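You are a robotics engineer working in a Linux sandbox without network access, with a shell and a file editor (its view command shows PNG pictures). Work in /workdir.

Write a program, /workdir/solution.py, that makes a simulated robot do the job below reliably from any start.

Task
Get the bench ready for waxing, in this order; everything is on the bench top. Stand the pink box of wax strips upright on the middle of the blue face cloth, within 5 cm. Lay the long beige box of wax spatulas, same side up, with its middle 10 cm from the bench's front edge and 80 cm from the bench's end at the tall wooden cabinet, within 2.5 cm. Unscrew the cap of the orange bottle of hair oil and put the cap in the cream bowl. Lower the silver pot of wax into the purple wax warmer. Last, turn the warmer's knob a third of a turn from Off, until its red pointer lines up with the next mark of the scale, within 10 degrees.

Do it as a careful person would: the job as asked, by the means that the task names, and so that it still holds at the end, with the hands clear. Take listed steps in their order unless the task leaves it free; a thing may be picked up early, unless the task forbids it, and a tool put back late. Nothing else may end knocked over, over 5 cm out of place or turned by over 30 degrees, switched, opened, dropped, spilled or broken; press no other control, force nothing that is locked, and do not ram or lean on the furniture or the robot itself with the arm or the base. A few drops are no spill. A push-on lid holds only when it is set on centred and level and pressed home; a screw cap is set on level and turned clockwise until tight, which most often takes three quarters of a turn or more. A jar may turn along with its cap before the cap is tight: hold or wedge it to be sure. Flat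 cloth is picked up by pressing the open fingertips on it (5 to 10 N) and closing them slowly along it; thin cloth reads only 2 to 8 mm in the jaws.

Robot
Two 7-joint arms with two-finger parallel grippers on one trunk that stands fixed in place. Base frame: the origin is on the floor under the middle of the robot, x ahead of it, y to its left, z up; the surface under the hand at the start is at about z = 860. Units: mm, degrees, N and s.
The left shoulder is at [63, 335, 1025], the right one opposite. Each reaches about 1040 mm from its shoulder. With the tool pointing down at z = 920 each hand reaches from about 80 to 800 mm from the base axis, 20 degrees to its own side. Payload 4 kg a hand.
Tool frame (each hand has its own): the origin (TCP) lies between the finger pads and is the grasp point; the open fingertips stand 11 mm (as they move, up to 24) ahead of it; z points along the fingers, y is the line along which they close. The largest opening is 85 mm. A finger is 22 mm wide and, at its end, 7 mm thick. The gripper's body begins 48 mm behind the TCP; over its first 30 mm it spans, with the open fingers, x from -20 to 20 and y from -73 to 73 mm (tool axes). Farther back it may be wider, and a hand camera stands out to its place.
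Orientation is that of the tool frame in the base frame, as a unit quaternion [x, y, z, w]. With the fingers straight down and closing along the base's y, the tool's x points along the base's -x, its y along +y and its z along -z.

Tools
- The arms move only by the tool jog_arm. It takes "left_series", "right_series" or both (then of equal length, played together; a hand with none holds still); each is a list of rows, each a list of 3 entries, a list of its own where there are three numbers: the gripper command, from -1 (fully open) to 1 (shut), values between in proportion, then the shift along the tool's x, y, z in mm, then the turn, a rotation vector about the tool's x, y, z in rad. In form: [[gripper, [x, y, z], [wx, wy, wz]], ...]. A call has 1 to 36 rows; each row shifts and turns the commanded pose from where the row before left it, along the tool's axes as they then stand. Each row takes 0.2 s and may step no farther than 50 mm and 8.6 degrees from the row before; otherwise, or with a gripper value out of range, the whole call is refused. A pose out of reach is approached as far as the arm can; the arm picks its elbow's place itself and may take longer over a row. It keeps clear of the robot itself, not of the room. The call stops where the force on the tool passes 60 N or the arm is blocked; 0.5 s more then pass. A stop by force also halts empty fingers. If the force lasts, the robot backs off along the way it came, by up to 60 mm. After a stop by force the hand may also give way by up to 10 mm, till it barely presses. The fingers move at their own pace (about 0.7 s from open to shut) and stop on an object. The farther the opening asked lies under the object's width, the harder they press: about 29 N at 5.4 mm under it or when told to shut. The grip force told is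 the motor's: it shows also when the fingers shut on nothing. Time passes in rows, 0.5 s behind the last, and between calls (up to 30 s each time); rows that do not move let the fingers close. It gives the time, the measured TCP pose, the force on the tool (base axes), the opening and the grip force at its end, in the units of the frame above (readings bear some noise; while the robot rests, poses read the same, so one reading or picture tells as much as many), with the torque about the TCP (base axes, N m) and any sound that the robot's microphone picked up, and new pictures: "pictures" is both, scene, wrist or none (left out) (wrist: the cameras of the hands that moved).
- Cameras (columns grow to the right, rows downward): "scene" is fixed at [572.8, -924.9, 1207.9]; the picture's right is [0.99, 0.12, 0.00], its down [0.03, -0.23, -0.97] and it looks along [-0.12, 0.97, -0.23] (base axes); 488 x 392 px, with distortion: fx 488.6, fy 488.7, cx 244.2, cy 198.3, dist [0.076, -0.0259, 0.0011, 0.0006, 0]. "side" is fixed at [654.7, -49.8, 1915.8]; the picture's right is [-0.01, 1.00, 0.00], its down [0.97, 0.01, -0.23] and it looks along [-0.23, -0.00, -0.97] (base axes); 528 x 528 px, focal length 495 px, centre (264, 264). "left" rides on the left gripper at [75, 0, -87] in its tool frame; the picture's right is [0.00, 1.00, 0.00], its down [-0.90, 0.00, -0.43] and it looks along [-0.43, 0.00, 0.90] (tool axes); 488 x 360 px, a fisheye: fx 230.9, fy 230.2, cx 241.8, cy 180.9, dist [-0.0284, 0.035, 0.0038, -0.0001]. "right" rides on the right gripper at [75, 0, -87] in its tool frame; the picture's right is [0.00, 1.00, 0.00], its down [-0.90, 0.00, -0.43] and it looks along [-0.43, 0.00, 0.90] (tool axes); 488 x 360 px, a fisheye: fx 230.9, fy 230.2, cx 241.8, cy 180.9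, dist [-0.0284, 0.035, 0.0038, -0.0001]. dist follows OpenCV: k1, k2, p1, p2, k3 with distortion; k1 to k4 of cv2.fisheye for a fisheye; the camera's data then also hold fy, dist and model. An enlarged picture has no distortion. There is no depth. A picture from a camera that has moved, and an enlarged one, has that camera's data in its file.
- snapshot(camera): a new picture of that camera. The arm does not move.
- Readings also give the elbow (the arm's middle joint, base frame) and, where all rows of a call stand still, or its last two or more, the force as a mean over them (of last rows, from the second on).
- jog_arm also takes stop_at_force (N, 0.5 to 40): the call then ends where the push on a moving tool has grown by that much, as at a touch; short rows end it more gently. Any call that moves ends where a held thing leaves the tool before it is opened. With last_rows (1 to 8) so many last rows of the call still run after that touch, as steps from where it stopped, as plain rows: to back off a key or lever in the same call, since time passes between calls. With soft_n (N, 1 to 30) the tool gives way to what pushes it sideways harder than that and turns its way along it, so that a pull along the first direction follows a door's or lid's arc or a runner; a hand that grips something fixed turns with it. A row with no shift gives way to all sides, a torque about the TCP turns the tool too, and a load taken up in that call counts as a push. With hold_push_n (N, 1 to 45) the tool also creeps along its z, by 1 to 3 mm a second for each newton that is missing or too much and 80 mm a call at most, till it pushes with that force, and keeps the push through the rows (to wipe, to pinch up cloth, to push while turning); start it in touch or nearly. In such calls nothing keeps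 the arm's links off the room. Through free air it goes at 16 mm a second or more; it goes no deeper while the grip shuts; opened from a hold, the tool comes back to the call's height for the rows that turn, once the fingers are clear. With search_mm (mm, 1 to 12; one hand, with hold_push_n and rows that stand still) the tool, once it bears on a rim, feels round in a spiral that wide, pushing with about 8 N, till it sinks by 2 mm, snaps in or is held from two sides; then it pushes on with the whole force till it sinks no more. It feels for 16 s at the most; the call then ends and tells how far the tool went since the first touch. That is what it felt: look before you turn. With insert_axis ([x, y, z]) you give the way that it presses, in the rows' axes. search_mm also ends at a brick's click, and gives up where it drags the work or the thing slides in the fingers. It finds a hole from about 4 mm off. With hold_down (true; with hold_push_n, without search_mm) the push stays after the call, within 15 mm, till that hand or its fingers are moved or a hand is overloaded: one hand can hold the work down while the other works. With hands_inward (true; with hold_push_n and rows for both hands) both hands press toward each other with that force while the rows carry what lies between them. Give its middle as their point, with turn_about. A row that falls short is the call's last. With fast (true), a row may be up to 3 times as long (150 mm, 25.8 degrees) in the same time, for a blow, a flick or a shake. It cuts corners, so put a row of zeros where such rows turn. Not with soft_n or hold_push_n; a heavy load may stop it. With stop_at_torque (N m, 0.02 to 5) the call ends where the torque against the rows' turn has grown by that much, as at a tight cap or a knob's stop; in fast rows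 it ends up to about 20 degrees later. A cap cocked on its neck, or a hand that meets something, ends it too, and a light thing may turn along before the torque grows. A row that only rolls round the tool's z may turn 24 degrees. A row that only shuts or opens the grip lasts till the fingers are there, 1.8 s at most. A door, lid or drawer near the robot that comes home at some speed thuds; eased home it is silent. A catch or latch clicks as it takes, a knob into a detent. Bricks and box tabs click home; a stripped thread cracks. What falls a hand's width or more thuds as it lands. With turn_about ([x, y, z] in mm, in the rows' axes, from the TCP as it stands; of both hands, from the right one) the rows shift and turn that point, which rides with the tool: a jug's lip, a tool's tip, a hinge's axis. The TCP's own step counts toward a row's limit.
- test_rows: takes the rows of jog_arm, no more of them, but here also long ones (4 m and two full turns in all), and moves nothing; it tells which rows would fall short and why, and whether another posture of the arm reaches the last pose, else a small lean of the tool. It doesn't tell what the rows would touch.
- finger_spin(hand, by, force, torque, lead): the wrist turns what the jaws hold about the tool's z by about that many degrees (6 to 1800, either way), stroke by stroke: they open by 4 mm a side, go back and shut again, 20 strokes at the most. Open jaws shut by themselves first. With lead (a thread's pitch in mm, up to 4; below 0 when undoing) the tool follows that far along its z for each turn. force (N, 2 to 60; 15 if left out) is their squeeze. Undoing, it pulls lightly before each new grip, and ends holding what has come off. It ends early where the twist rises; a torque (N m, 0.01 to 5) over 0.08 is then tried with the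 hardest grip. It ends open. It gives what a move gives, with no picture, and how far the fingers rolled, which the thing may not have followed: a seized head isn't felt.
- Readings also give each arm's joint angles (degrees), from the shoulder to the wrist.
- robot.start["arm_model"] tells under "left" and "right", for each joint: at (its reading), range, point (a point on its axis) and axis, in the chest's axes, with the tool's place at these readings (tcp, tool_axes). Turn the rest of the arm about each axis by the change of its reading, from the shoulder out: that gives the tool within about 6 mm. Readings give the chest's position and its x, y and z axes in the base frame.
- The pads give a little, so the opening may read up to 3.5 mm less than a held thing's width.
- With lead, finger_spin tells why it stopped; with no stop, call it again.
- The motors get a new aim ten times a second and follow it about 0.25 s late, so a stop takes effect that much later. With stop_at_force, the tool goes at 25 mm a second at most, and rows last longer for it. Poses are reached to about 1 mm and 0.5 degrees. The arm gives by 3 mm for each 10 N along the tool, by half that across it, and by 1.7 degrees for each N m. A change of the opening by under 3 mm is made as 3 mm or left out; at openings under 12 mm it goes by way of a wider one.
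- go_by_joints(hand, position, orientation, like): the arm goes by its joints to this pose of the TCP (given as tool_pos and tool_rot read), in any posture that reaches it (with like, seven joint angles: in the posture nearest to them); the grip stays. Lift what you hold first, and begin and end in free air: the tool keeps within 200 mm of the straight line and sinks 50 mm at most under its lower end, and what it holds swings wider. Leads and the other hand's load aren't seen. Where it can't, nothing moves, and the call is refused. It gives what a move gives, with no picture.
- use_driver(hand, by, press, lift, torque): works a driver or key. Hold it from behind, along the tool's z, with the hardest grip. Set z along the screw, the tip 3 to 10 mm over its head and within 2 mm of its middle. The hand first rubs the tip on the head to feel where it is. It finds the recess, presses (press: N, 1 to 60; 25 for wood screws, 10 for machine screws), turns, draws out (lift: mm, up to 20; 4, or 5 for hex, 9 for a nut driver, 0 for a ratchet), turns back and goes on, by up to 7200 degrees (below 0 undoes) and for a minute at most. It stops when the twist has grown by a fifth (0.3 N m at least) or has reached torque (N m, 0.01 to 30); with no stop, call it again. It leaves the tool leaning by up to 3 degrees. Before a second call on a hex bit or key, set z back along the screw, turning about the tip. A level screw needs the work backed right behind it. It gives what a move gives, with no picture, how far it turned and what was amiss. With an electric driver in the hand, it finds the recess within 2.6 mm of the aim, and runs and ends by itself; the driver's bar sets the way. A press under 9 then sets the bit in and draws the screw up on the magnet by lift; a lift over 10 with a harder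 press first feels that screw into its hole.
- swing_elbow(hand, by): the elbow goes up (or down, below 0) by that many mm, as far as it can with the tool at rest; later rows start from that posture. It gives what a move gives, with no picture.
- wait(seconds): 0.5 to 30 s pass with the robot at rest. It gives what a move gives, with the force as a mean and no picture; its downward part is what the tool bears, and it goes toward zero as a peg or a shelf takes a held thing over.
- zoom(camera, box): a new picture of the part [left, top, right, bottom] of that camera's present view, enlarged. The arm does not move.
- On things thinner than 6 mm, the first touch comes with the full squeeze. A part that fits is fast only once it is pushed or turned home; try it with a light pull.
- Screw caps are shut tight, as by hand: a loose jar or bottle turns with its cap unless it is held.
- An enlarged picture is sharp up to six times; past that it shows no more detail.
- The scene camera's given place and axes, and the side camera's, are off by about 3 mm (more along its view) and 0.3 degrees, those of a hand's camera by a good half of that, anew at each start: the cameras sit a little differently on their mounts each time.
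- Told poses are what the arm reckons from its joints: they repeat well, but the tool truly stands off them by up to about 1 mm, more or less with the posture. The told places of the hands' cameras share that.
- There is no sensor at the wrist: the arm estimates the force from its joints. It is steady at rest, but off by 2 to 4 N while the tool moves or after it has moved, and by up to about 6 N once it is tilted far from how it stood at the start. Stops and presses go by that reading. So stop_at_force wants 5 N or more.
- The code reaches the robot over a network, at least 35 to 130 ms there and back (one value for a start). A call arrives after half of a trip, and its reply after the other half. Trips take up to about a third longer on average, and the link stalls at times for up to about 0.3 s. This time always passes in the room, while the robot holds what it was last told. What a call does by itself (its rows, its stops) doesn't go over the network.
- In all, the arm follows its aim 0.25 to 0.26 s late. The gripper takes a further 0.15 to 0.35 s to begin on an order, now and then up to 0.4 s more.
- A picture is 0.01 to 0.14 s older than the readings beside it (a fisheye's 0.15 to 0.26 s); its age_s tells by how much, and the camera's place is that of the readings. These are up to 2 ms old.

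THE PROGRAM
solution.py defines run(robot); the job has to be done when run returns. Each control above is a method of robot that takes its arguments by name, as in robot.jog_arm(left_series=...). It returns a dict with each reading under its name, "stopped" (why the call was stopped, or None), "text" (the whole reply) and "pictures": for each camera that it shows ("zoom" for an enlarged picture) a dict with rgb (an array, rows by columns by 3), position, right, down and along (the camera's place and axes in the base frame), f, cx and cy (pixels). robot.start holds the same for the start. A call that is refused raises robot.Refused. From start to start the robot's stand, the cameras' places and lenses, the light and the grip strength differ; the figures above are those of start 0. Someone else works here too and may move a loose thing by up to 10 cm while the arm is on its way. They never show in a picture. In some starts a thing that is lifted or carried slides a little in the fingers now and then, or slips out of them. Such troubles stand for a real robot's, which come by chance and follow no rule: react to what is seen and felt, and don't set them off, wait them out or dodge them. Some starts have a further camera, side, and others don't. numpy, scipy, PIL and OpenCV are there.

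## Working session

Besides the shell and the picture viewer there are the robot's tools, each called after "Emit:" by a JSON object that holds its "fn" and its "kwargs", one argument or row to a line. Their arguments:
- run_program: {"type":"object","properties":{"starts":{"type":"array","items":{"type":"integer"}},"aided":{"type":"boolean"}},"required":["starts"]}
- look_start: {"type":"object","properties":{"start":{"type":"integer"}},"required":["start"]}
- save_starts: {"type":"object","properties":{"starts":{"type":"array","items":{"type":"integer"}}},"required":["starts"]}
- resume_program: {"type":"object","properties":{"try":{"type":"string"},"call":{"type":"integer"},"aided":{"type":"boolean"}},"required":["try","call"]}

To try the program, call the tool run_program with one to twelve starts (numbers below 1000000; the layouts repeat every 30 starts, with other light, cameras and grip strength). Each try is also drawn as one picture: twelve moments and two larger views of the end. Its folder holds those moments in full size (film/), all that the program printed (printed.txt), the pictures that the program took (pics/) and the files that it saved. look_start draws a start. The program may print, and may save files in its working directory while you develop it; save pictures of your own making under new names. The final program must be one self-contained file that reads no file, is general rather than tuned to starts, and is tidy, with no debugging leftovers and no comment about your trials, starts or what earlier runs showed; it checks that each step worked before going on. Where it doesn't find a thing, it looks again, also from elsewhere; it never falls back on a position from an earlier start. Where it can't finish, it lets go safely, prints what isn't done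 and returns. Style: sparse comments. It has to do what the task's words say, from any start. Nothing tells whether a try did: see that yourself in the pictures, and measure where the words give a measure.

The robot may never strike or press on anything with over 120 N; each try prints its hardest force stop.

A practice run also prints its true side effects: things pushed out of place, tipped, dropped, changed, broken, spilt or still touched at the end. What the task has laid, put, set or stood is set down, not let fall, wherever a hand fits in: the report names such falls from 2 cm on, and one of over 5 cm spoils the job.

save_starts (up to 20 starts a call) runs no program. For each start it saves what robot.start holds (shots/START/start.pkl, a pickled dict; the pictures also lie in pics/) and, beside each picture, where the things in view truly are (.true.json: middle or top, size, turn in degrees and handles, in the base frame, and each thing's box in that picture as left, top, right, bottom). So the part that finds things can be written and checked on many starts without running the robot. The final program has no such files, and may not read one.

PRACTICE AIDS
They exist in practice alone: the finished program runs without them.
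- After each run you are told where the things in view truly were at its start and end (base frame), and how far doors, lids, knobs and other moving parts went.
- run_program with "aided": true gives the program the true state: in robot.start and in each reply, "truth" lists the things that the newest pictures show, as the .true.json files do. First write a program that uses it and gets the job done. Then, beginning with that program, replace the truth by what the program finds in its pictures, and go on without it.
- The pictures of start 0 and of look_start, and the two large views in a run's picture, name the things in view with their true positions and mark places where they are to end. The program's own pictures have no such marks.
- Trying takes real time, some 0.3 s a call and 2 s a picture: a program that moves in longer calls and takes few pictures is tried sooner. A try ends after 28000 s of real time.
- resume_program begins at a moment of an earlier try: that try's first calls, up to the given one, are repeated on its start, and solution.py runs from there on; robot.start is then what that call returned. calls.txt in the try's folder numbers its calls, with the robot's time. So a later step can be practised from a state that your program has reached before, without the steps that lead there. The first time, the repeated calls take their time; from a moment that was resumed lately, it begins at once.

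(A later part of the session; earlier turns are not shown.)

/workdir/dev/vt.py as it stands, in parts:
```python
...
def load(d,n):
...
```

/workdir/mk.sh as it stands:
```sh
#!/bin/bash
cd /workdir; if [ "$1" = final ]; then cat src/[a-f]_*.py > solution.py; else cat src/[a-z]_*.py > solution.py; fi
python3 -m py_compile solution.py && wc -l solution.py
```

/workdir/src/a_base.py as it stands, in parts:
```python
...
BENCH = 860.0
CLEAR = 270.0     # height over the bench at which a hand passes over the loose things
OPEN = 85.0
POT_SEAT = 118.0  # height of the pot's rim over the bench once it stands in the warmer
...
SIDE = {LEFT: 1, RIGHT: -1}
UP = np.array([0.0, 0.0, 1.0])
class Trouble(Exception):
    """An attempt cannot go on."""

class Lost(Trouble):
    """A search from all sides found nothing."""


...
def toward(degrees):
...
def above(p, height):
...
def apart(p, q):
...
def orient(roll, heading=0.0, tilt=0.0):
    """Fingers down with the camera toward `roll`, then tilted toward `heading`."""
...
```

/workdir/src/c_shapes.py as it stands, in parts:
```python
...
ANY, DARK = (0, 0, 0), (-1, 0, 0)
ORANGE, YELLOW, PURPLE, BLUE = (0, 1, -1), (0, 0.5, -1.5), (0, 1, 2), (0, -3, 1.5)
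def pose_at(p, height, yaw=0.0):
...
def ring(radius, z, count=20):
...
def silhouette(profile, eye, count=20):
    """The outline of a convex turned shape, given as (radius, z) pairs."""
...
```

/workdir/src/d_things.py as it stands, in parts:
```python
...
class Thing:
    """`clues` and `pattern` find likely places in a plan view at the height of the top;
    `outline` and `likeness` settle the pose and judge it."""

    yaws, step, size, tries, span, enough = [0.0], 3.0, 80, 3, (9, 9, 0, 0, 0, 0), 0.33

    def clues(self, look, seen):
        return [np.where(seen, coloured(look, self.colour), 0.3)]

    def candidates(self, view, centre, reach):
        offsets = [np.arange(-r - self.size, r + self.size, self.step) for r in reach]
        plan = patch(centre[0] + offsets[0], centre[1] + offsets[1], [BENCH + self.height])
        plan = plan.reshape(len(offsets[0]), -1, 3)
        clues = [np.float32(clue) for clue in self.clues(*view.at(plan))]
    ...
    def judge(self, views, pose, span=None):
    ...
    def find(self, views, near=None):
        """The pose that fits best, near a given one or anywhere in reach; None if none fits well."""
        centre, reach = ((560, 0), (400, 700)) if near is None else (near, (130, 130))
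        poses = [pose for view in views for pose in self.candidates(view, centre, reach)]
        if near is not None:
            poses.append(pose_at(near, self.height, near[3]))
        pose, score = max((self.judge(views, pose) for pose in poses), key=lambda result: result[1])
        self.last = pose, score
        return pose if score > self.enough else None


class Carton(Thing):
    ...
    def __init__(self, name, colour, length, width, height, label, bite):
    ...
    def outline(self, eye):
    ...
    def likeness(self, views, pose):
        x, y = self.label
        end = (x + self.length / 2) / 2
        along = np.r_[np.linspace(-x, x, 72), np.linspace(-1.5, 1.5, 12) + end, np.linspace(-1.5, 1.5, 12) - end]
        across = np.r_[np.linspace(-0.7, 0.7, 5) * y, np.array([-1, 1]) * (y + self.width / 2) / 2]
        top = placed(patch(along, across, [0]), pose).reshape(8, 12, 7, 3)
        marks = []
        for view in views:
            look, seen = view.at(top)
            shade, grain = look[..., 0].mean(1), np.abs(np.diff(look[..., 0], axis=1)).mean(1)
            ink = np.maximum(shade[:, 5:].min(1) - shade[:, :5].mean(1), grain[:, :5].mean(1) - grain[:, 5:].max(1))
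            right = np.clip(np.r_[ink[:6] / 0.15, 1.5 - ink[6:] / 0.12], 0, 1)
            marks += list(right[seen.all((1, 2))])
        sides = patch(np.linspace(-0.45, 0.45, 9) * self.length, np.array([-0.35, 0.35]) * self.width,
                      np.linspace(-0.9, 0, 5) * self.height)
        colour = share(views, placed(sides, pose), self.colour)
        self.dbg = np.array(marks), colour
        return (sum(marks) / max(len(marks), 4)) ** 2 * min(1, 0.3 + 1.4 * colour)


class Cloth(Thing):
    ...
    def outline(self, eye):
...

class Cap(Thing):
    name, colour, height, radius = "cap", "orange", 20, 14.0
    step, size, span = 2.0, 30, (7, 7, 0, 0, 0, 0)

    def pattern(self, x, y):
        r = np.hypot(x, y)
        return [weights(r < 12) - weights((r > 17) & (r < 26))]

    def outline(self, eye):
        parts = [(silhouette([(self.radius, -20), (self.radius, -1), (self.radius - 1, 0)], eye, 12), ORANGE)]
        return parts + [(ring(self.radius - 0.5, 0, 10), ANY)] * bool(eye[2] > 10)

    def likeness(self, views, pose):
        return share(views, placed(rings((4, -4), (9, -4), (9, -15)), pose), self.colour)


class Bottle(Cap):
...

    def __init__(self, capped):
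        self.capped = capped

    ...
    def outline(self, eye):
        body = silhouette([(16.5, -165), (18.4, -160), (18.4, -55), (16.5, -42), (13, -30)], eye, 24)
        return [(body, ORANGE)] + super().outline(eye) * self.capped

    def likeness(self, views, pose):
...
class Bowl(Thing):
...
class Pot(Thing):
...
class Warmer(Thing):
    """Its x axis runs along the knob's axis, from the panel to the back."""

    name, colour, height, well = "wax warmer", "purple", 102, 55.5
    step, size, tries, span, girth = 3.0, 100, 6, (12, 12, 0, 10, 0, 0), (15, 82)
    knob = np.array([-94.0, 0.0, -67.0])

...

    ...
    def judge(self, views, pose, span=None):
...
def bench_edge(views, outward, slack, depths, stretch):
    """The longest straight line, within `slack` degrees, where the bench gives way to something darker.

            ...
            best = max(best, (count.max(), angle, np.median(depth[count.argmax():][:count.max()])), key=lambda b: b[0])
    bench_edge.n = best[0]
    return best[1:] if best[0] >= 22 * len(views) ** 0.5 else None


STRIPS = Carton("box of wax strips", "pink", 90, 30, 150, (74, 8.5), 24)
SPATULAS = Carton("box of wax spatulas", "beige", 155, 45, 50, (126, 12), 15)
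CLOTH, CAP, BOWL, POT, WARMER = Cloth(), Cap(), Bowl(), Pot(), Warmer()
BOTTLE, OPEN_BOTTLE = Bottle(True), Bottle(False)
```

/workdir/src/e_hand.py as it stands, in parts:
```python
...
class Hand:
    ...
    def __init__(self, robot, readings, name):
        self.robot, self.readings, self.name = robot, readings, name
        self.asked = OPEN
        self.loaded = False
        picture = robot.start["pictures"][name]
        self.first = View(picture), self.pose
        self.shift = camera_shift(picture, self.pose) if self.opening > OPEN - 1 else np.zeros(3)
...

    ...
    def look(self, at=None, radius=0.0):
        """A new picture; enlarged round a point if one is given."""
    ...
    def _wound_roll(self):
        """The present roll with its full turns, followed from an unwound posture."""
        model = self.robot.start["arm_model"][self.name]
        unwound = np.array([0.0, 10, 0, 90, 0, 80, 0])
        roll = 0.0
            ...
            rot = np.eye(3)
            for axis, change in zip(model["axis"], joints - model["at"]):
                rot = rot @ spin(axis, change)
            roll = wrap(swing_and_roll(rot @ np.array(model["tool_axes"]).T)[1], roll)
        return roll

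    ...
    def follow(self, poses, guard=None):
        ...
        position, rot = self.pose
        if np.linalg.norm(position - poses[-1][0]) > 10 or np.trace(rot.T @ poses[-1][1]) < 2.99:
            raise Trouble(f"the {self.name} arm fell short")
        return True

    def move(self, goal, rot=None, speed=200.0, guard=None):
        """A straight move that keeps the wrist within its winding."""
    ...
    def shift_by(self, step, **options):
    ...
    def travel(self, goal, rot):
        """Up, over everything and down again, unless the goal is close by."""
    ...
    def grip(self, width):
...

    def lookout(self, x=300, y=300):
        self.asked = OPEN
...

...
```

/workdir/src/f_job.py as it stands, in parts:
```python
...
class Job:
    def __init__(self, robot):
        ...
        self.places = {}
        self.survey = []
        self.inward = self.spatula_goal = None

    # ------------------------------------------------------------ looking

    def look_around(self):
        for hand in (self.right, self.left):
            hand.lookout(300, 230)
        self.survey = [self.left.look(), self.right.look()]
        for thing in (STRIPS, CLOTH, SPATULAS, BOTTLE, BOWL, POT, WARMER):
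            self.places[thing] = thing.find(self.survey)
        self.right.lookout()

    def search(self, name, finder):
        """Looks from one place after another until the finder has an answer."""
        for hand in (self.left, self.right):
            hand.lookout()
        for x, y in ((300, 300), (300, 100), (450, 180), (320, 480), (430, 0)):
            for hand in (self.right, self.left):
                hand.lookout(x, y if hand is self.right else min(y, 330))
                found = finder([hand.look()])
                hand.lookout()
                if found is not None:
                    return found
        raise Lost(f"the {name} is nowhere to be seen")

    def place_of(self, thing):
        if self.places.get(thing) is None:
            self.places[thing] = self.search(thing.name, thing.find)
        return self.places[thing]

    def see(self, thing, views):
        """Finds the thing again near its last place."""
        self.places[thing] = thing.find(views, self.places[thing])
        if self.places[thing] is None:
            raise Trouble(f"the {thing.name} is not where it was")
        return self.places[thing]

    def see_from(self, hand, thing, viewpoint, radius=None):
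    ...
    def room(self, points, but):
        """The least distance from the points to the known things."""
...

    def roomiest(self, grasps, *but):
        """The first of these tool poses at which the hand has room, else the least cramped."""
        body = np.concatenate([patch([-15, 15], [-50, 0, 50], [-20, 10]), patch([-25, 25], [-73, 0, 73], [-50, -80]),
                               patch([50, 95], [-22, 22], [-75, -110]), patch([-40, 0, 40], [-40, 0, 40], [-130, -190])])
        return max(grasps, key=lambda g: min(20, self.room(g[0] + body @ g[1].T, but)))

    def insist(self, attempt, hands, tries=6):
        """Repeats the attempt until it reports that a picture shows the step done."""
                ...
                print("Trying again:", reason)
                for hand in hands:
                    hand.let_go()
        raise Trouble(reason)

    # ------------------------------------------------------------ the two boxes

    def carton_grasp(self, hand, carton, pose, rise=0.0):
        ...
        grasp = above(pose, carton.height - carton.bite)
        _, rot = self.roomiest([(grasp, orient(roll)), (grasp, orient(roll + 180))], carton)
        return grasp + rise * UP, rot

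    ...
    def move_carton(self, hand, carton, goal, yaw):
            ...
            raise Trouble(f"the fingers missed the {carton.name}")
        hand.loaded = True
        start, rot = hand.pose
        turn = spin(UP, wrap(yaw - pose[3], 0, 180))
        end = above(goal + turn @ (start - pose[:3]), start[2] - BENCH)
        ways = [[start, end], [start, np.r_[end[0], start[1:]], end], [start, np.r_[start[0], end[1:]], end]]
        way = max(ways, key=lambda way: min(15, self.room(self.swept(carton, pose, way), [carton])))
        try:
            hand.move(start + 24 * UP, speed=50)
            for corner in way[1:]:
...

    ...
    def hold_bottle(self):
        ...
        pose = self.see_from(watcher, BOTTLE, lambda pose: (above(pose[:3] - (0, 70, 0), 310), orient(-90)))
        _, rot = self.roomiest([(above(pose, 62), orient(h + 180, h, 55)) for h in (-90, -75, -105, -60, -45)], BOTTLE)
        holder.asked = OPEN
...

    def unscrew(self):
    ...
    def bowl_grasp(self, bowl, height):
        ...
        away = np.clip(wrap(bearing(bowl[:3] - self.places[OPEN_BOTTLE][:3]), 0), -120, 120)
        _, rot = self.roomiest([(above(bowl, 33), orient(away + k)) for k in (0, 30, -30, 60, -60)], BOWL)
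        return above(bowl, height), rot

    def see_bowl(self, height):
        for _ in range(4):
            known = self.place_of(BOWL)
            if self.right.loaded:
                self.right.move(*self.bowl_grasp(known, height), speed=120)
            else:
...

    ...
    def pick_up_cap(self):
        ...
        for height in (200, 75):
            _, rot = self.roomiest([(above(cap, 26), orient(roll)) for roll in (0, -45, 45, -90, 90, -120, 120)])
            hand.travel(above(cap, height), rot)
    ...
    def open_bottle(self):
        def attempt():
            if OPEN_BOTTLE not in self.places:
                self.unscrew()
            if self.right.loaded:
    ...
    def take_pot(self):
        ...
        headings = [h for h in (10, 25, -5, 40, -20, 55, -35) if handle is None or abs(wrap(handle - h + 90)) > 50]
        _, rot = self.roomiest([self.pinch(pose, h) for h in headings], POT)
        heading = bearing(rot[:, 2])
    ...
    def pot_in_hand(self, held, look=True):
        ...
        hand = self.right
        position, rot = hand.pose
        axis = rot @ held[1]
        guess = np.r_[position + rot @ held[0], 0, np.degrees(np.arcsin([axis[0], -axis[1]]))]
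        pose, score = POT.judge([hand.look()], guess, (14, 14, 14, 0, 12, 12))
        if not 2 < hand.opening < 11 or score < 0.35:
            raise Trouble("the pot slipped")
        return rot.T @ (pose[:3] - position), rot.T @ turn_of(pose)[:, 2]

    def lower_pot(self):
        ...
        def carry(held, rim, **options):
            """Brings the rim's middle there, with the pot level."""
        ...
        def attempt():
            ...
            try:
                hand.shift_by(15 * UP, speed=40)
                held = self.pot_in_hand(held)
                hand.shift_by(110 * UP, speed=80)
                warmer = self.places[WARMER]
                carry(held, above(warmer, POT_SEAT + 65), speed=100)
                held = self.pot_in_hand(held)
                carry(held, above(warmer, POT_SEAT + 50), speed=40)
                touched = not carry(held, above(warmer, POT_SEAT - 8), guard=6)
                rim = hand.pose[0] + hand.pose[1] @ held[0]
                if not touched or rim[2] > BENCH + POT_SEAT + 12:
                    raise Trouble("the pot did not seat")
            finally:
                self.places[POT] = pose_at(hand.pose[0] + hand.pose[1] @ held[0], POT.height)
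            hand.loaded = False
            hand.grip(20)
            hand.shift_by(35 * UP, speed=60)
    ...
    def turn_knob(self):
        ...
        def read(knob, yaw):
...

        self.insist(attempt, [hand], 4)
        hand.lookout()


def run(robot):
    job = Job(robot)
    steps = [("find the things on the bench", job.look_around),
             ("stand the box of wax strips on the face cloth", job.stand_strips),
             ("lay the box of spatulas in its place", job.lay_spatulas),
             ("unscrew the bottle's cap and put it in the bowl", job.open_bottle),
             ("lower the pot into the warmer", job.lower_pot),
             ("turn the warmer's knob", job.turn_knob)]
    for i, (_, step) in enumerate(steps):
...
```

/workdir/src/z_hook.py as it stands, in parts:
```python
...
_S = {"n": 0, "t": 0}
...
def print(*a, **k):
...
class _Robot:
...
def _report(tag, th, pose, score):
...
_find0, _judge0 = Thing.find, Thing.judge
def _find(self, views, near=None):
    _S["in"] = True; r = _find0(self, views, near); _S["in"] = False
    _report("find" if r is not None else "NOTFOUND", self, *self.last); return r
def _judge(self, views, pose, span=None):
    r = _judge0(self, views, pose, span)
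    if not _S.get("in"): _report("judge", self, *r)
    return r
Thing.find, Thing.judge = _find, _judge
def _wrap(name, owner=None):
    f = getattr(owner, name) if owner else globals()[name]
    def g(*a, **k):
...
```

```bash
cd /workdir && python3 - <<'E'
import pickle,numpy as np
np.set_printoptions(suppress=True,precision=0,linewidth=200)
for i in range(40):
    s=pickle.load(open(f'shots/{i}/start.pkl','rb'))
    print(i,np.array(s['left_tool_pos']),np.array(s['left_joint angles']),np.array(s['right_tool_pos']),np.array(s['right_joint angles']),np.array(s['chest position']),list(s['pictures']))
s=pickle.load(open(f'shots/0/start.pkl','rb'))
print(s['arm_model'])
E
```

```text
0 [ 457.   52. 1152.] [ 31.  25.  -7.  56.   3. 100. 143.] [ 387. -249. 1152.] [-49.  22. -91.  82.  22.  98. 140.] [   0.    0. 1025.] ['scene', 'right', 'left', 'side']
1 [ 370.   68. 1152.] [ 32.  13. -10.  72.   2.  95. 138.] [ 392. -240. 1174.] [126. -17.  89.  80.  18. 100. 146.] [   0.   -0. 1025.] ['scene', 'right', 'left', 'side']
2 [ 346.  148. 1223.] [ 30.   5.  -2.  68.   0. 106. 147.] [ 401. -225. 1152.] [-35.  15. -70.  79.  14.  95. 148.] [  -0.    0. 1025.] ['scene', 'right', 'left', 'side']
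3 [ 355.  124. 1152.] [ 27.   6.  -9.  80.   1.  93. 144.] [ 332. -177. 1209.] [ 28.   1.  -1.  76.   0. 103. 151.] [   0.    0. 1025.] ['scene', 'right', 'left', 'side']
4 [ 368.   79. 1152.] [ 39.  11.   1.  74.  -0.  94. 141.] [ 312. -210. 1234.] [ 91.  -8.  55.  76.   7. 108. 146.] [  -0.   -0. 1025.] ['scene', 'right', 'left', 'side']
5 [ 363.   99. 1152.] [ 38.   9.   1.  77.  -0.  94. 143.] [ 304. -222. 1237.] [ 83.  -9.  48.  76.   7. 110. 147.] [   0.   -0. 1025.] ['scene', 'right', 'left', 'side']
6 [ 346.  148. 1178.] [ 27.   4.  -6.  78.   0.  98. 147.] [ 350. -138. 1221.] [ 32.   6.  -1.  68.   0. 106. 147.] [   0.    0. 1025.] ['scene', 'right', 'left', 'side']
7 [ 369.   74. 1152.] [ 38.  12.  -3.  73.   1.  95. 140.] [ 310. -213. 1204.] [ 82.  -8.  47.  83.   6. 103. 146.] [  -0.    0. 1025.] ['scene', 'right', 'left', 'side']
8 [ 361.  107. 1152.] [ 36.   8.  -1.  78.   0.  94. 144.] [ 355. -292. 1183.] [ 92. -13.  68.  85.  12. 100. 157.] [   0.   -0. 1025.] ['scene', 'right', 'left', 'side']
9 [ 373.   49. 1218.] [ 40.  17.  -3.  55.   1. 108. 138.] [ 393. -240. 1152.] [-45.  21. -88.  81.  22.  97. 141.] [  -0.    0. 1025.] ['scene', 'right', 'left', 'side']
10 [ 347.  146. 1180.] [ 26.   4.  -8.  78.   1.  98. 147.] [ 357. -119. 1152.] [ 34.   7.  -1.  80.   0.  93. 145.] [   0.    0. 1025.] ['scene', 'right', 'left', 'side']
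11 [ 364.   92. 1152.] [ 37.  10.  -1.  76.   0.  94. 142.] [ 418. -191. 1152.] [ -8.  13. -38.  75.   8.  94. 151.] [  -0.    0. 1025.] ['scene', 'right', 'left', 'side']
12 [ 370.   66. 1152.] [ 41.  13.   2.  72.  -0.  95. 140.] [ 399. -229. 1180.] [132. -19.  91.  78.  19. 101. 143.] [  -0.   -0. 1025.] ['scene', 'right', 'left', 'side']
13 [ 456.   59. 1151.] [ 29.  24.  -9.  57.   4. 100. 143.] [ 429. -334. 1153.] [121. -33.  79.  80.  33. 104. 145.] [   0.    0. 1025.] ['scene', 'right', 'left', 'side']
14 [ 351.  136. 1201.] [ 34.   6.   1.  72.   0. 102. 147.] [ 349. -141. 1181.] [ 33.   5.  -0.  77.   0.  98. 147.] [   0.   -0. 1025.] ['scene', 'right', 'left', 'side']
15 [ 363.  101. 1152.] [ 32.   9.  -6.  77.   1.  94. 142.] [ 402. -222. 1152.] [-34.  16. -69.  79.  14.  95. 147.] [   0.   -0. 1025.] ['scene', 'right', 'left', 'side']
16 [ 372.   59. 1152.] [ 42.  14.   2.  71.  -0.  95. 140.] [ 383. -256. 1152.] [125. -30.  72.  86.  29. 102. 130.] [   0.   -0. 1025.] ['scene', 'right', 'left', 'side']
17 [ 354.  127. 1151.] [ 17.   7. -20.  80.   2.  93. 143.] [ 328. -184. 1203.] [ 34.  -0.   5.  78.   0. 102. 152.] [   0.    0. 1025.] ['scene', 'right', 'left', 'side']
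18 [ 357.  120. 1201.] [ 29.   8.  -8.  70.   1. 102. 144.] [ 387. -249. 1180.] [130. -30.  72.  80.  30. 107. 130.] [  -0.    0. 1025.] ['scene', 'right', 'left', 'side']
19 [ 356.  121. 1176.] [ 30.   7.  -6.  75.   1.  98. 144.] [ 406. -219. 1152.] [-32.  16. -67.  78.  14.  95. 147.] [   0.    0. 1025.] ['scene', 'right', 'left', 'side']
20 [ 353.  129. 1196.] [ 34.   6.  -0.  72.   0. 101. 146.] [ 416. -197. 1152.] [-14.  13. -46.  76.   9.  94. 150.] [   0.    0. 1025.] ['scene', 'right', 'left', 'side']
21 [ 355.  127. 1152.] [ 19.   7. -18.  80.   2.  93. 143.] [ 354. -127. 1152.] [ 22.   7. -14.  80.   2.  93. 144.] [   0.    0. 1025.] ['scene', 'right', 'left', 'side']
22 [ 356.  119. 1201.] [ 27.   8. -10.  69.   1. 103. 143.] [ 410. -209. 1152.] [-23.  14. -55.  77.  11.  94. 150.] [  -0.   -0. 1025.] ['scene', 'right', 'left', 'side']
23 [ 358.  117. 1152.] [ 30.   7.  -6.  79.   1.  94. 144.] [ 407. -216. 1152.] [-31.  16. -67.  78.  15.  95. 146.] [  -0.   -0. 1025.] ['scene', 'right', 'left', 'side']
24 [ 366.   89. 1202.] [ 36.  12.  -2.  65.   0. 104. 142.] [ 400. -226. 1152.] [-37.  16. -72.  80.  15.  95. 147.] [   0.    0. 1025.] ['scene', 'right', 'left', 'side']
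25 [ 335.  169. 1230.] [ 22.   3.  -9.  70.   0. 108. 150.] [ 403. -221. 1152.] [-35.  17. -73.  79.  17.  96. 145.] [   0.   -0. 1025.] ['scene', 'right', 'left', 'side']
26 [ 361.  105. 1152.] [ 36.   9.  -1.  78.   0.  94. 143.] [ 325. -189. 1212.] [ 40.  -1.  12.  77.   0. 104. 152.] [   0.   -0. 1025.] ['scene', 'right', 'left', 'side']
27 [ 337.  167. 1197.] [ 30.   2.   0.  77.   0. 101. 150.] [ 354. -128. 1152.] [ 14.   7. -24.  80.   3.  93. 143.] [  -0.   -0. 1025.] ['scene', 'right', 'left', 'side']
28 [ 363.   99. 1152.] [ 32.   9.  -7.  77.   1.  94. 142.] [ 383. -255. 1200.] [120. -13.  89.  77.  14. 103. 152.] [  -0.    0. 1025.] ['scene', 'right', 'left', 'side']
29 [ 366.   88. 1152.] [ 36.  11.  -3.  75.   0.  94. 141.] [ 378. -261. 1188.] [ 11.   2.  -1.  78.   0. 100. 168.] [   0.    0. 1025.] ['scene', 'right', 'left', 'side']
30 [ 372.   59. 1152.] [ 39.  14.  -2.  71.   1.  95. 139.] [ 292. -237. 1228.] [ 75. -11.  40.  80.   8. 108. 147.] [   0.   -0. 1025.] ['scene', 'right', 'left', 'side']
31 [ 363.  101. 1152.] [ 36.   9.  -1.  77.   0.  94. 143.] [ 366. -280. 1193.] [100. -11.  76.  81.  11. 102. 158.] [   0.    0. 1025.] ['scene', 'right', 'left', 'side']
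32 [ 345.  151. 1208.] [ 26.   4.  -7.  72.   1. 103. 147.] [ 357. -119. 1152.] [ 30.   7.  -6.  80.   1.  93. 144.] [   0.    0. 1025.] ['scene', 'right', 'left', 'side']
33 [ 356.  123. 1179.] [ 28.   7.  -8.  74.   1.  98. 144.] [ 338. -166. 1216.] [ 32.   2.   1.  73.  -0. 105. 150.] [  -0.   -0. 1025.] ['scene', 'right', 'left', 'side']
34 [ 369.   72. 1152.] [ 39.  12.  -1.  73.   0.  95. 140.] [ 296. -232. 1226.] [ 86. -12.  47.  80.  10. 108. 143.] [   0.   -0. 1025.] ['scene', 'right', 'left', 'side']
35 [ 370.   68. 1152.] [ 41.  13.   1.  73.  -0.  95. 140.] [ 295. -233. 1244.] [ 76. -10.  42.  76.   7. 111. 147.] [  -0.    0. 1025.] ['scene', 'right', 'left', 'side']
36 [ 350.  135. 1189.] [ 32.   6.  -2.  74.   0. 100. 146.] [ 345. -149. 1211.] [ 29.   5.  -4.  71.   0. 104. 148.] [   0.   -0. 1025.] ['scene', 'right', 'left', 'side']
37 [ 367.   78. 1152.] [ 42.  11.   4.  74.  -1.  94. 142.] [ 412. -205. 1153.] [-21.  14. -54.  77.  11.  95. 149.] [   0.   -0. 1025.] ['scene', 'right', 'left', 'side']
38 [ 372.   59. 1152.] [ 40.  14.  -2.  71.   0.  95. 139.] [ 363. -281. 1208.] [101. -11.  76.  78.  11. 104. 158.] [   0.   -0. 1025.] ['scene', 'right', 'left', 'side']
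39 [ 358.  117. 1152.] [ 31.   7.  -6.  79.   1.  94. 144.] [ 407. -214. 1152.] [-31.  16. -67.  78.  15.  95. 146.] [  -0.    0. 1025.] ['scene', 'right', 'left', 'side']
{'left': {'at': [30.96, 24.75, -7.2, 55.5, 3.02, 99.84, 143.04], 'range': [[-175.0, 175.0], [-126.0, 126.0], [-175.0, 175.0], [2.0, 145.0], [-175.0, 175.0], [-117.0, 117.0], [-175.0, 175.0]], 'point': [[60.0, 330.0, -128.4], [62.8, 334.6, 0.0], [141.6, 294.8, 191.1], [213.2, 244.4, 382.4], [373.4, 115.8, 418.6], [456.7, 52.9, 436.8], [456.6, 52.6, 269.4]], 'axis': [[0.0, 0.0, -1.0], [0.5144, 0.8575, 0.0], [0.3591, -0.2154, 0.9081], [0.608, 0.7922, -0.0525], [0.787, -0.5926, 0.172], [0.6016, 0.7988, -0.0006], [0.0005, -0.0011, -1.0]], 'slides': [False, False, False, False, False, False, False], 'tcp': [456.7, 52.4, 127.3], 'tool_axes': [[-1.0, 0.0004, -0.0005], [0.0004, 1.0, -0.0011], [0.0005, -0.0011, -1.0]]}, 'right': {'at': [-48.82, 21.88, -91.2, 82.26, 22.04, 97.61, 140.55], 'range': [[-175.0, 175.0], [-126.0, 126.0], [-175.0, 175.0], [2.0, 145.0], [-175.0, 175.0], [-117.0, 117.0], [-175.0, 175.0]], 'point': [[60.0, -330.0, -128.4], [56.0, -333.5, 0.0], [102.8, -396.8, 195.2], [150.4, -451.4, 392.8], [306.1, -316.0, 422.9], [387.1, -249.2, 436.9], [387.0, -248.9, 269.5]], 'axis': [[0.0, 0.0, 1.0], [0.7527, 0.6584, 0.0], [-0.2454, 0.2805, -0.928], [-0.6266, 0.6845, 0.3726], [-0.7661, -0.6289, -0.1327], [-0.6346, 0.7728, 0.0008], [0.0002, -0.0008, 1.0]], 'slides': [False, False, False, False, False, False, False], 'tcp': [386.9, -248.8, 127.4], 'tool_axes': [[-1.0, 0.0011, 0.0002], [0.0011, 1.0, 0.0008], [-0.0002, 0.0008, -1.0]]}}
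```

```bash
cd /workdir && python3 - <<'E'
import re
def sub(f,a,b,n=1):
    s=open(f).read(); assert s.count(a)>=1,(f,a); 
    if n==1: assert s.count(a)==1,(f,a,s.count(a))
    open(f,'w').write(s.replace(a,b))
A,D,E,F,Z='src/a_base.py','src/d_things.py','src/e_hand.py','src/f_job.py','src/z_hook.py'
sub(A,'''class Lost(Trouble):''','''class Cramped(Trouble):
    """An arm did not get to its pose."""


class Lost(Trouble):''')
# things
sub(D,'''    yaws, step, size, tries, span, enough = [0.0], 3.0, 80, 3, (9, 9, 0, 0, 0, 0), 0.33
''','''    yaws, step, size, tries, span, farthest = [0.0], 3.0, 80, 3, (9, 9, 0, 0, 0, 0), 830
''')
sub(D,'''        pose, score = max((self.judge(views, pose) for pose in poses), key=lambda result: result[1])
        self.last = pose, score
        return pose if score > self.enough else None
''','''        results = [self.judge(views, pose) for pose in poses if apart(pose, (0, 0)) < self.farthest]
        pose, score = max(results, key=lambda result: result[1], default=(None, 0.0))
        return pose if score > (0.45 if near is None else 0.33) else None
''')
sub(D,'''        self.dbg = np.array(marks), colour
''','')
sub(D,'''    bench_edge.n = best[0]
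''','')
sub(D,'''    step, size, tries, span, girth = 3.0, 100, 6, (12, 12, 0, 10, 0, 0), (15, 82)
''','''    step, size, tries, span, girth, farthest = 3.0, 100, 6, (12, 12, 0, 10, 0, 0), (15, 82), 1000
''')
sub(D,'CLOTH, CAP, BOWL, POT, WARMER = Cloth(), Cap(), Bowl(), Pot(), Warmer()','CLOTH, BOWL, POT, WARMER = Cloth(), Bowl(), Pot(), Warmer()')
s=open(D).read()
i=s.index('class Cap(Thing):'); j=s.index('    def __init__(self, capped):')
s=s[:i]+'''class Bottle(Thing):
    name, colour, height, tries, span = "bottle", "amber", 165, 5, (14, 14, 0, 0, 0, 0)
    girth = 0, 19

'''+s[j:]
s=s.replace('''        return [(body, ORANGE)] + super().outline(eye) * self.capped
''','''        parts = [(body, ORANGE)]
        if self.capped:
            parts += [(silhouette([(14, -20), (14, -1), (13, 0)], eye, 12), ORANGE)]
            parts += [(ring(13.5, 0, 10), ANY)] * bool(eye[2] > 10)
        return parts
''')
open(D,'w').write(s)
# hand
sub(E,'''        self.loaded = False
        picture = robot.start''','''        self.loaded = False
        self.rest = None  # where the load can be set down, if not right below
        picture = robot.start''')
sub(E,'''            raise Trouble(f"the {self.name} arm fell short")''','''            raise Cramped(f"the {self.name} arm fell short")''')
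s=open(E).read()
i=s.index('    def lookout(self')
s=s[:i]+'''    def take(self, rest=None):
        self.loaded, self.rest = True, rest

    def reaches(self, position, rot):
        points = np.array(self.model["point"], float)
        upper, fore, hand = np.linalg.norm(np.diff([*points[1::2], self.model["tcp"]], axis=0), axis=1)
        wrist = position - hand * rot[:, 2] - self.readings["chest position"]
        return 0.4 < np.linalg.norm(wrist - points[1]) / (upper + fore) < 0.96

    def lookout(self, x=300, y=300):
        self.asked = OPEN
        self.travel(np.array([x, y * SIDE[self.name], BENCH + 340]), orient(0, 0, 32))

    def park(self):
        """To the lookout on its own side, and there into an unwound posture."""
        try:
            self.lookout()
        except Cramped:
            pass
        joints = self.readings[self.name + "_joint angles"]
        if max(abs(joints[0]), abs(joints[2])) > 55:
            position, rot = self.pose
            try:
                self.readings.update(self.robot.go_by_joints(
                    hand=self.name, position=position.tolist(),
                    orientation=Rotation.from_matrix(rot).as_quat().tolist(), like=[10, -30, 0, 105, 5, 75, -10]))
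            except self.robot.Refused:
                pass

    def let_go(self):
        """Sets down whatever is held, opens and draws the fingers out."""
        if self.loaded and self.opening > self.asked + 1.2:
            try:
                if self.rest is not None and apart(self.pose[0], self.rest[0]) > 15:
                    self.travel(self.rest[0] + 30 * UP, self.rest[1])
                self.move(above(self.pose[0], 26), guard=6)
            except Trouble:
                pass
        self.loaded = False
        if self.opening > self.asked + 1.2:
            self.grip(min(OPEN, self.opening + 14))
        position, rot = self.pose
        if position[2] < BENCH + CLEAR - 10:
            self.shift_by(-60 * rot[:, 2], speed=80)
        self.asked = OPEN
        self.move(above(self.pose[0], max(CLEAR, self.pose[0][2] - BENCH)))


'''
s=s.replace('''        self.asked = OPEN
        self.loaded = False
        self.rest''','''        self.model = robot.start["arm_model"][name]
        self.asked = OPEN
        self.loaded = False
        self.rest''')
s=s.replace('''        model = self.robot.start["arm_model"][self.name]
''','').replace('zip(model["axis"], joints - model["at"])','zip(self.model["axis"], joints - self.model["at"])').replace('np.array(model["tool_axes"])','np.array(self.model["tool_axes"])')
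open(E,'w').write(s)
E
python3 - <<'E'
import pickle
s=pickle.load(open('/workdir/shots/0/start.pkl','rb')); print([k for k in s])
import glob
D=pickle.load(open('/workdir/runs/008_start8/v020.pkl','rb')); print(list(D['state']))
E
grep -h go_by /workdir/runs/00[3-7]*/calls.txt | head -3
```

```text
['stopped', 'text', 't', 'left_tool_pos', 'left_tool_rot', 'left_wrist_force', 'left_wrist_torque', 'left_grip_width', 'left_finger_force', 'left_joint angles', 'left_elbow', 'right_tool_pos', 'right_tool_rot', 'right_wrist_force', 'right_wrist_torque', 'right_grip_width', 'right_finger_force', 'right_joint angles', 'right_elbow', 'chest position', 'chest axes', 'pictures', 'arm_model']
['stopped', 'text', 't', 'left_tool_pos', 'left_tool_rot', 'left_wrist_force', 'left_wrist_torque', 'left_grip_width', 'left_finger_force', 'left_joint angles', 'left_elbow', 'right_tool_pos', 'right_tool_rot', 'right_wrist_force', 'right_wrist_torque', 'right_grip_width', 'right_finger_force', 'right_joint angles', 'right_elbow', 'chest position', 'chest axes', "right joints allow a turn about the tool's z of", "left joints allow a turn about the tool's z of", 'left_mean force', 'right_mean force', 'stopped in row 7 (left hand)', 'stopped in row 7 (right hand)']
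1 9.1 s go_by_joints
2 18.1 s go_by_joints
1 8.9 s go_by_joints
```

```bash
cd /workdir && python3 - <<'E'
def sub(f,a,b,n=1):
    s=open(f).read(); assert s.count(a)>=1,(f,a); 
    if n==1: assert s.count(a)==1,(f,a,s.count(a))
    open(f,'w').write(s.replace(a,b))
A,D,E,F,Z='src/a_base.py','src/d_things.py','src/e_hand.py','src/f_job.py','src/z_hook.py'
s=open(F).read()
i=s.index('    def look_around'); j=s.index('    def place_of')
s=s[:i]+'''    def look_around(self):
        for hand in (self.right, self.left):
            hand.park()
            hand.lookout(300, 230)
        self.survey = [self.left.look(), self.right.look()]
        self.right.lookout(450, 180)
        ahead = self.right.look()
        self.right.lookout()
        for thing in (STRIPS, CLOTH, SPATULAS, BOTTLE, BOWL, POT):
            self.places[thing] = thing.find(self.survey)
        self.places[WARMER] = WARMER.find(self.survey + [ahead])

    def search(self, name, finder):
        """Takes two pictures from one lookout after another until the finder has an answer."""
        for hand in (self.left, self.right):
            hand.park()
        for _ in range(len(self.lookouts)):
            hand, x, y = self.lookouts[0]
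            self.lookouts = self.lookouts[1:] + self.lookouts[:1]
            views = []
            try:
                for aside in (0, 100):
                    hand.lookout(x, y - aside)
                    views.append(hand.look())
            except Cramped:
                pass
            hand.park()
            found = finder(views) if views else None
            if found is not None:
                return found
        raise Lost(f"the {name} is nowhere to be seen")

'''+s[j:]
open(F,'w').write(s)
sub(F,'''        self.survey = []
''','''        self.survey = []
        self.lookouts = [(self.right, 300, 300), (self.left, 300, 300), (self.right, 450, 200), (self.left, 430, 150),
                         (self.right, 380, 520), (self.right, 330, 120), (self.right, 520, 380)]
''')
sub(F,'''    def roomiest(self, grasps, *but):
        """The first of these tool poses at which the hand has room, else the least cramped."""''','''    def roomiest(self, hand, grasps, *but):
        """The first of these tool poses that the hand reaches with room to spare, else the least cramped."""''')
sub(F,'''        return max(grasps, key=lambda g: min(20, self.room(g[0] + body @ g[1].T, but)))''','''        return max(grasps, key=lambda g: (hand.reaches(*g), min(20, self.room(g[0] + body @ g[1].T, but))))''')
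sub(F,'''                for hand in hands:
                    hand.let_go()
''','''                for hand in hands:
                    hand.let_go()
                    if isinstance(trouble, Cramped):
                        hand.park()
''')
sub(F,'self.roomiest([(grasp, orient(roll)), (grasp, orient(roll + 180))], carton)','self.roomiest(hand, [(grasp, orient(roll)), (grasp, orient(roll + 180))], carton)')
sub(F,'''        _, rot = self.roomiest([(above(pose, 62), orient(h + 180, h, 55)) for h in (-90, -75, -105, -60, -45)], BOTTLE)''','''        grasps = [(above(pose, 62), orient(h + 180, h, 55)) for h in (-90, -75, -105, -60, -45)]
        _, rot = self.roomiest(holder, grasps, BOTTLE)''')
sub(F,'self.roomiest([(above(bowl, 33)','self.roomiest(self.right, [(above(bowl, 33)')
sub(F,'self.roomiest([(above(cap, 26)','self.roomiest(hand, [(above(cap, 26)')
sub(F,'self.roomiest([self.pinch','self.roomiest(hand, [self.pinch')
sub(F,'''        hand.loaded = True
        start, rot = hand.pose''','''        hand.take()
        start, rot = hand.pose''')
sub(F,'''        hand.loaded = True
        hand.shift_by(20 * UP, speed=50)''','''        spots = [above(pose[:3] + 110 * toward(b), 26) for b in range(0, 360, 30)]
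        hand.take(self.roomiest(hand, [(spot, orient(-90)) for spot in sorted(spots, key=np.linalg.norm)[3:9]]))
        hand.shift_by(20 * UP, speed=50)''')
sub(F,'''        hand.loaded = True
        hand.move(above(cap, 205), speed=100)''','''        hand.take(hand.pose)
        hand.move(above(cap, 205), speed=100)''')
sub(F,'''        hand.loaded = True
        return self.pot_in_hand((hand.pose[1].T @ (pose[:3] - hand.pose[0]), hand.pose[1].T @ UP), look=False)

    def pot_in_hand(self, held, look=True):
        """The middle of the pot's rim and its axis, in tool axes, measured anew."""
        if not look:
            return held
''','''        position, rot = hand.pose
        hand.take((position, rot))
        return rot.T @ (pose[:3] - position), rot.T @ UP

    def pot_in_hand(self, held):
        """The middle of the pot's rim and its axis, in tool axes, measured anew."""
''')
sub(F,'''            try:
                hand.shift_by(15 * UP, speed=40)
                held = self.pot_in_hand(held)
                hand.shift_by(110 * UP, speed=80)
                warmer = self.places[WARMER]
                carry(held, above(warmer, POT_SEAT + 65), speed=100)
                held = self.pot_in_hand(held)
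                carry(held, above(warmer, POT_SEAT + 50), speed=40)
                touched = not carry(held, above(warmer, POT_SEAT - 8), guard=6)
                rim = hand.pose[0] + hand.pose[1] @ held[0]
                if not touched or rim[2] > BENCH + POT_SEAT + 12:
                    raise Trouble("the pot did not seat")
            finally:
                self.places[POT] = pose_at(hand.pose[0] + hand.pose[1] @ held[0], POT.height)
''','''            hand.shift_by(15 * UP, speed=40)
            held = self.pot_in_hand(held)
            hand.shift_by(110 * UP, speed=80)
            warmer = self.places[WARMER]
            carry(held, above(warmer, POT_SEAT + 65), speed=100)
            held = self.pot_in_hand(held)
            carry(held, above(warmer, POT_SEAT + 50), speed=40)
            carry(held, above(warmer, POT_SEAT - 14), guard=6)
            rim = hand.pose[0] + hand.pose[1] @ self.pot_in_hand(held)[0]
            if abs(rim[2] - BENCH - POT_SEAT) > 12 or apart(rim, warmer) > 12:
                raise Trouble("the pot did not seat")
''')
sub(F,'''        self.insist(attempt, [hand], 4)
        hand.lookout()
''','''        self.insist(attempt, [hand], 4)
        hand.park()

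    def review(self):
        """A last look at the two boxes, which are put right if they have been moved since."""
        views = [self.left.look(), self.right.look()]
        for carton, step in ((STRIPS, self.stand_strips), (SPATULAS, self.lay_spatulas)):
            pose = carton.find(views, self.places[carton])
            if pose is None or apart(pose, self.places[carton]) > 10:
                step()
        self.right.lookout()
''')
sub(F,'''             ("turn the warmer's knob", job.turn_knob)]''','''             ("turn the warmer's knob", job.turn_knob),
             ("check that the boxes have stayed in place", job.review)]''')
# hook: record best judge result inside find
s=open(Z).read()
i=s.index('def _find('); j=s.index('Thing.find, Thing.judge = _find')
s=s[:i]+'''def _find(self, views, near=None):
    _S["in"] = []; r = _find0(self, views, near); res = _S["in"]; _S["in"] = None
    if res: _report("find" if r is not None else "NOTFOUND", self, *max(res, key=lambda x: x[1]))
    return r
def _judge(self, views, pose, span=None):
    r = _judge0(self, views, pose, span)
    if _S.get("in") is None: _report("judge", self, *r)
    else: _S["in"].append(r)
    return r
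'''+s[j:]
open(Z,'w').write(s)
E
./mk.sh; grep -n "def lower_pot" -A42 src/f_job.py
```

```text
1350 solution.py
371:    def lower_pot(self):
372-        hand = self.right
373-
374-        def carry(held, rim, **options):
375-            """Brings the rim's middle there, with the pot level."""
376-            rot = orient(15, 15, 50)
377-            rot = Rotation.from_rotvec(np.cross(rot @ held[1], UP)).as_matrix() @ rot
378-            return hand.move(rim - rot @ held[0], rot, **options)
379-
380-        def attempt():
381-            hand.asked = OPEN
382-            self.see_from(hand, WARMER, self.over_warmer)
383-            if self.pot_seated(hand.look()):
384-                return True
385-            held = self.take_pot()
386-            hand.shift_by(15 * UP, speed=40)
387-            held = self.pot_in_hand(held)
388-            hand.shift_by(110 * UP, speed=80)
389-            warmer = self.places[WARMER]
390-            carry(held, above(warmer, POT_SEAT + 65), speed=100)
391-            held = self.pot_in_hand(held)
392-            carry(held, above(warmer, POT_SEAT + 50), speed=40)
393-            carry(held, above(warmer, POT_SEAT - 14), guard=6)
394-            rim = hand.pose[0] + hand.pose[1] @ self.pot_in_hand(held)[0]
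395-            if abs(rim[2] - BENCH - POT_SEAT) > 12 or apart(rim, warmer) > 12:
396-                raise Trouble("the pot did not seat")
397-            hand.loaded = False
398-            hand.grip(20)
399-            hand.shift_by(35 * UP, speed=60)
400-
401-        self.insist(attempt, [hand])
402-        self.places.pop(POT)
403-
404-    # ------------------------------------------------------------ the knob
405-
406-    def turn_knob(self):
407-        hand = self.right
408-
409-        def at_knob(knob, yaw, roll=0.0, back=0.0):
410-            """Tilted, with the camera below, so that the hand clears the bench and the pointer shows."""
411-            about = spin(toward(yaw), roll)
412-            return knob + about @ (9 * UP - (18.5 + back) * toward(yaw)), about @ orient(yaw + 180, yaw, 42)
413-
```

```bash
cd /workdir && python3 - <<'E'
def sub(f,a,b,n=1):
    s=open(f).read(); assert s.count(a)>=1,(f,a); 
    if n==1: assert s.count(a)==1,(f,a,s.count(a))
    open(f,'w').write(s.replace(a,b))
A,D,E,F,Z='src/a_base.py','src/d_things.py','src/e_hand.py','src/f_job.py','src/z_hook.py'
sub(E,'np.linalg.norm(position - poses[-1][0]) > 10 or','np.linalg.norm(position - poses[-1][0]) > (16 if guard else 10) or')
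sub(F,'''        for hand in (self.left, self.right):
            hand.park()
        for _ in''','''        for hand in (self.left, self.right):
            hand.let_go()
            hand.park()
        for _ in''')
sub(F,'''            if OPEN_BOTTLE not in self.places:
                self.unscrew()''','''            self.place_of(BOWL)
            if OPEN_BOTTLE not in self.places:
                self.unscrew()''')
E
./mk.sh; python3 -m pyflakes solution.py 2>/dev/null | head
```

```text
1352 solution.py
```

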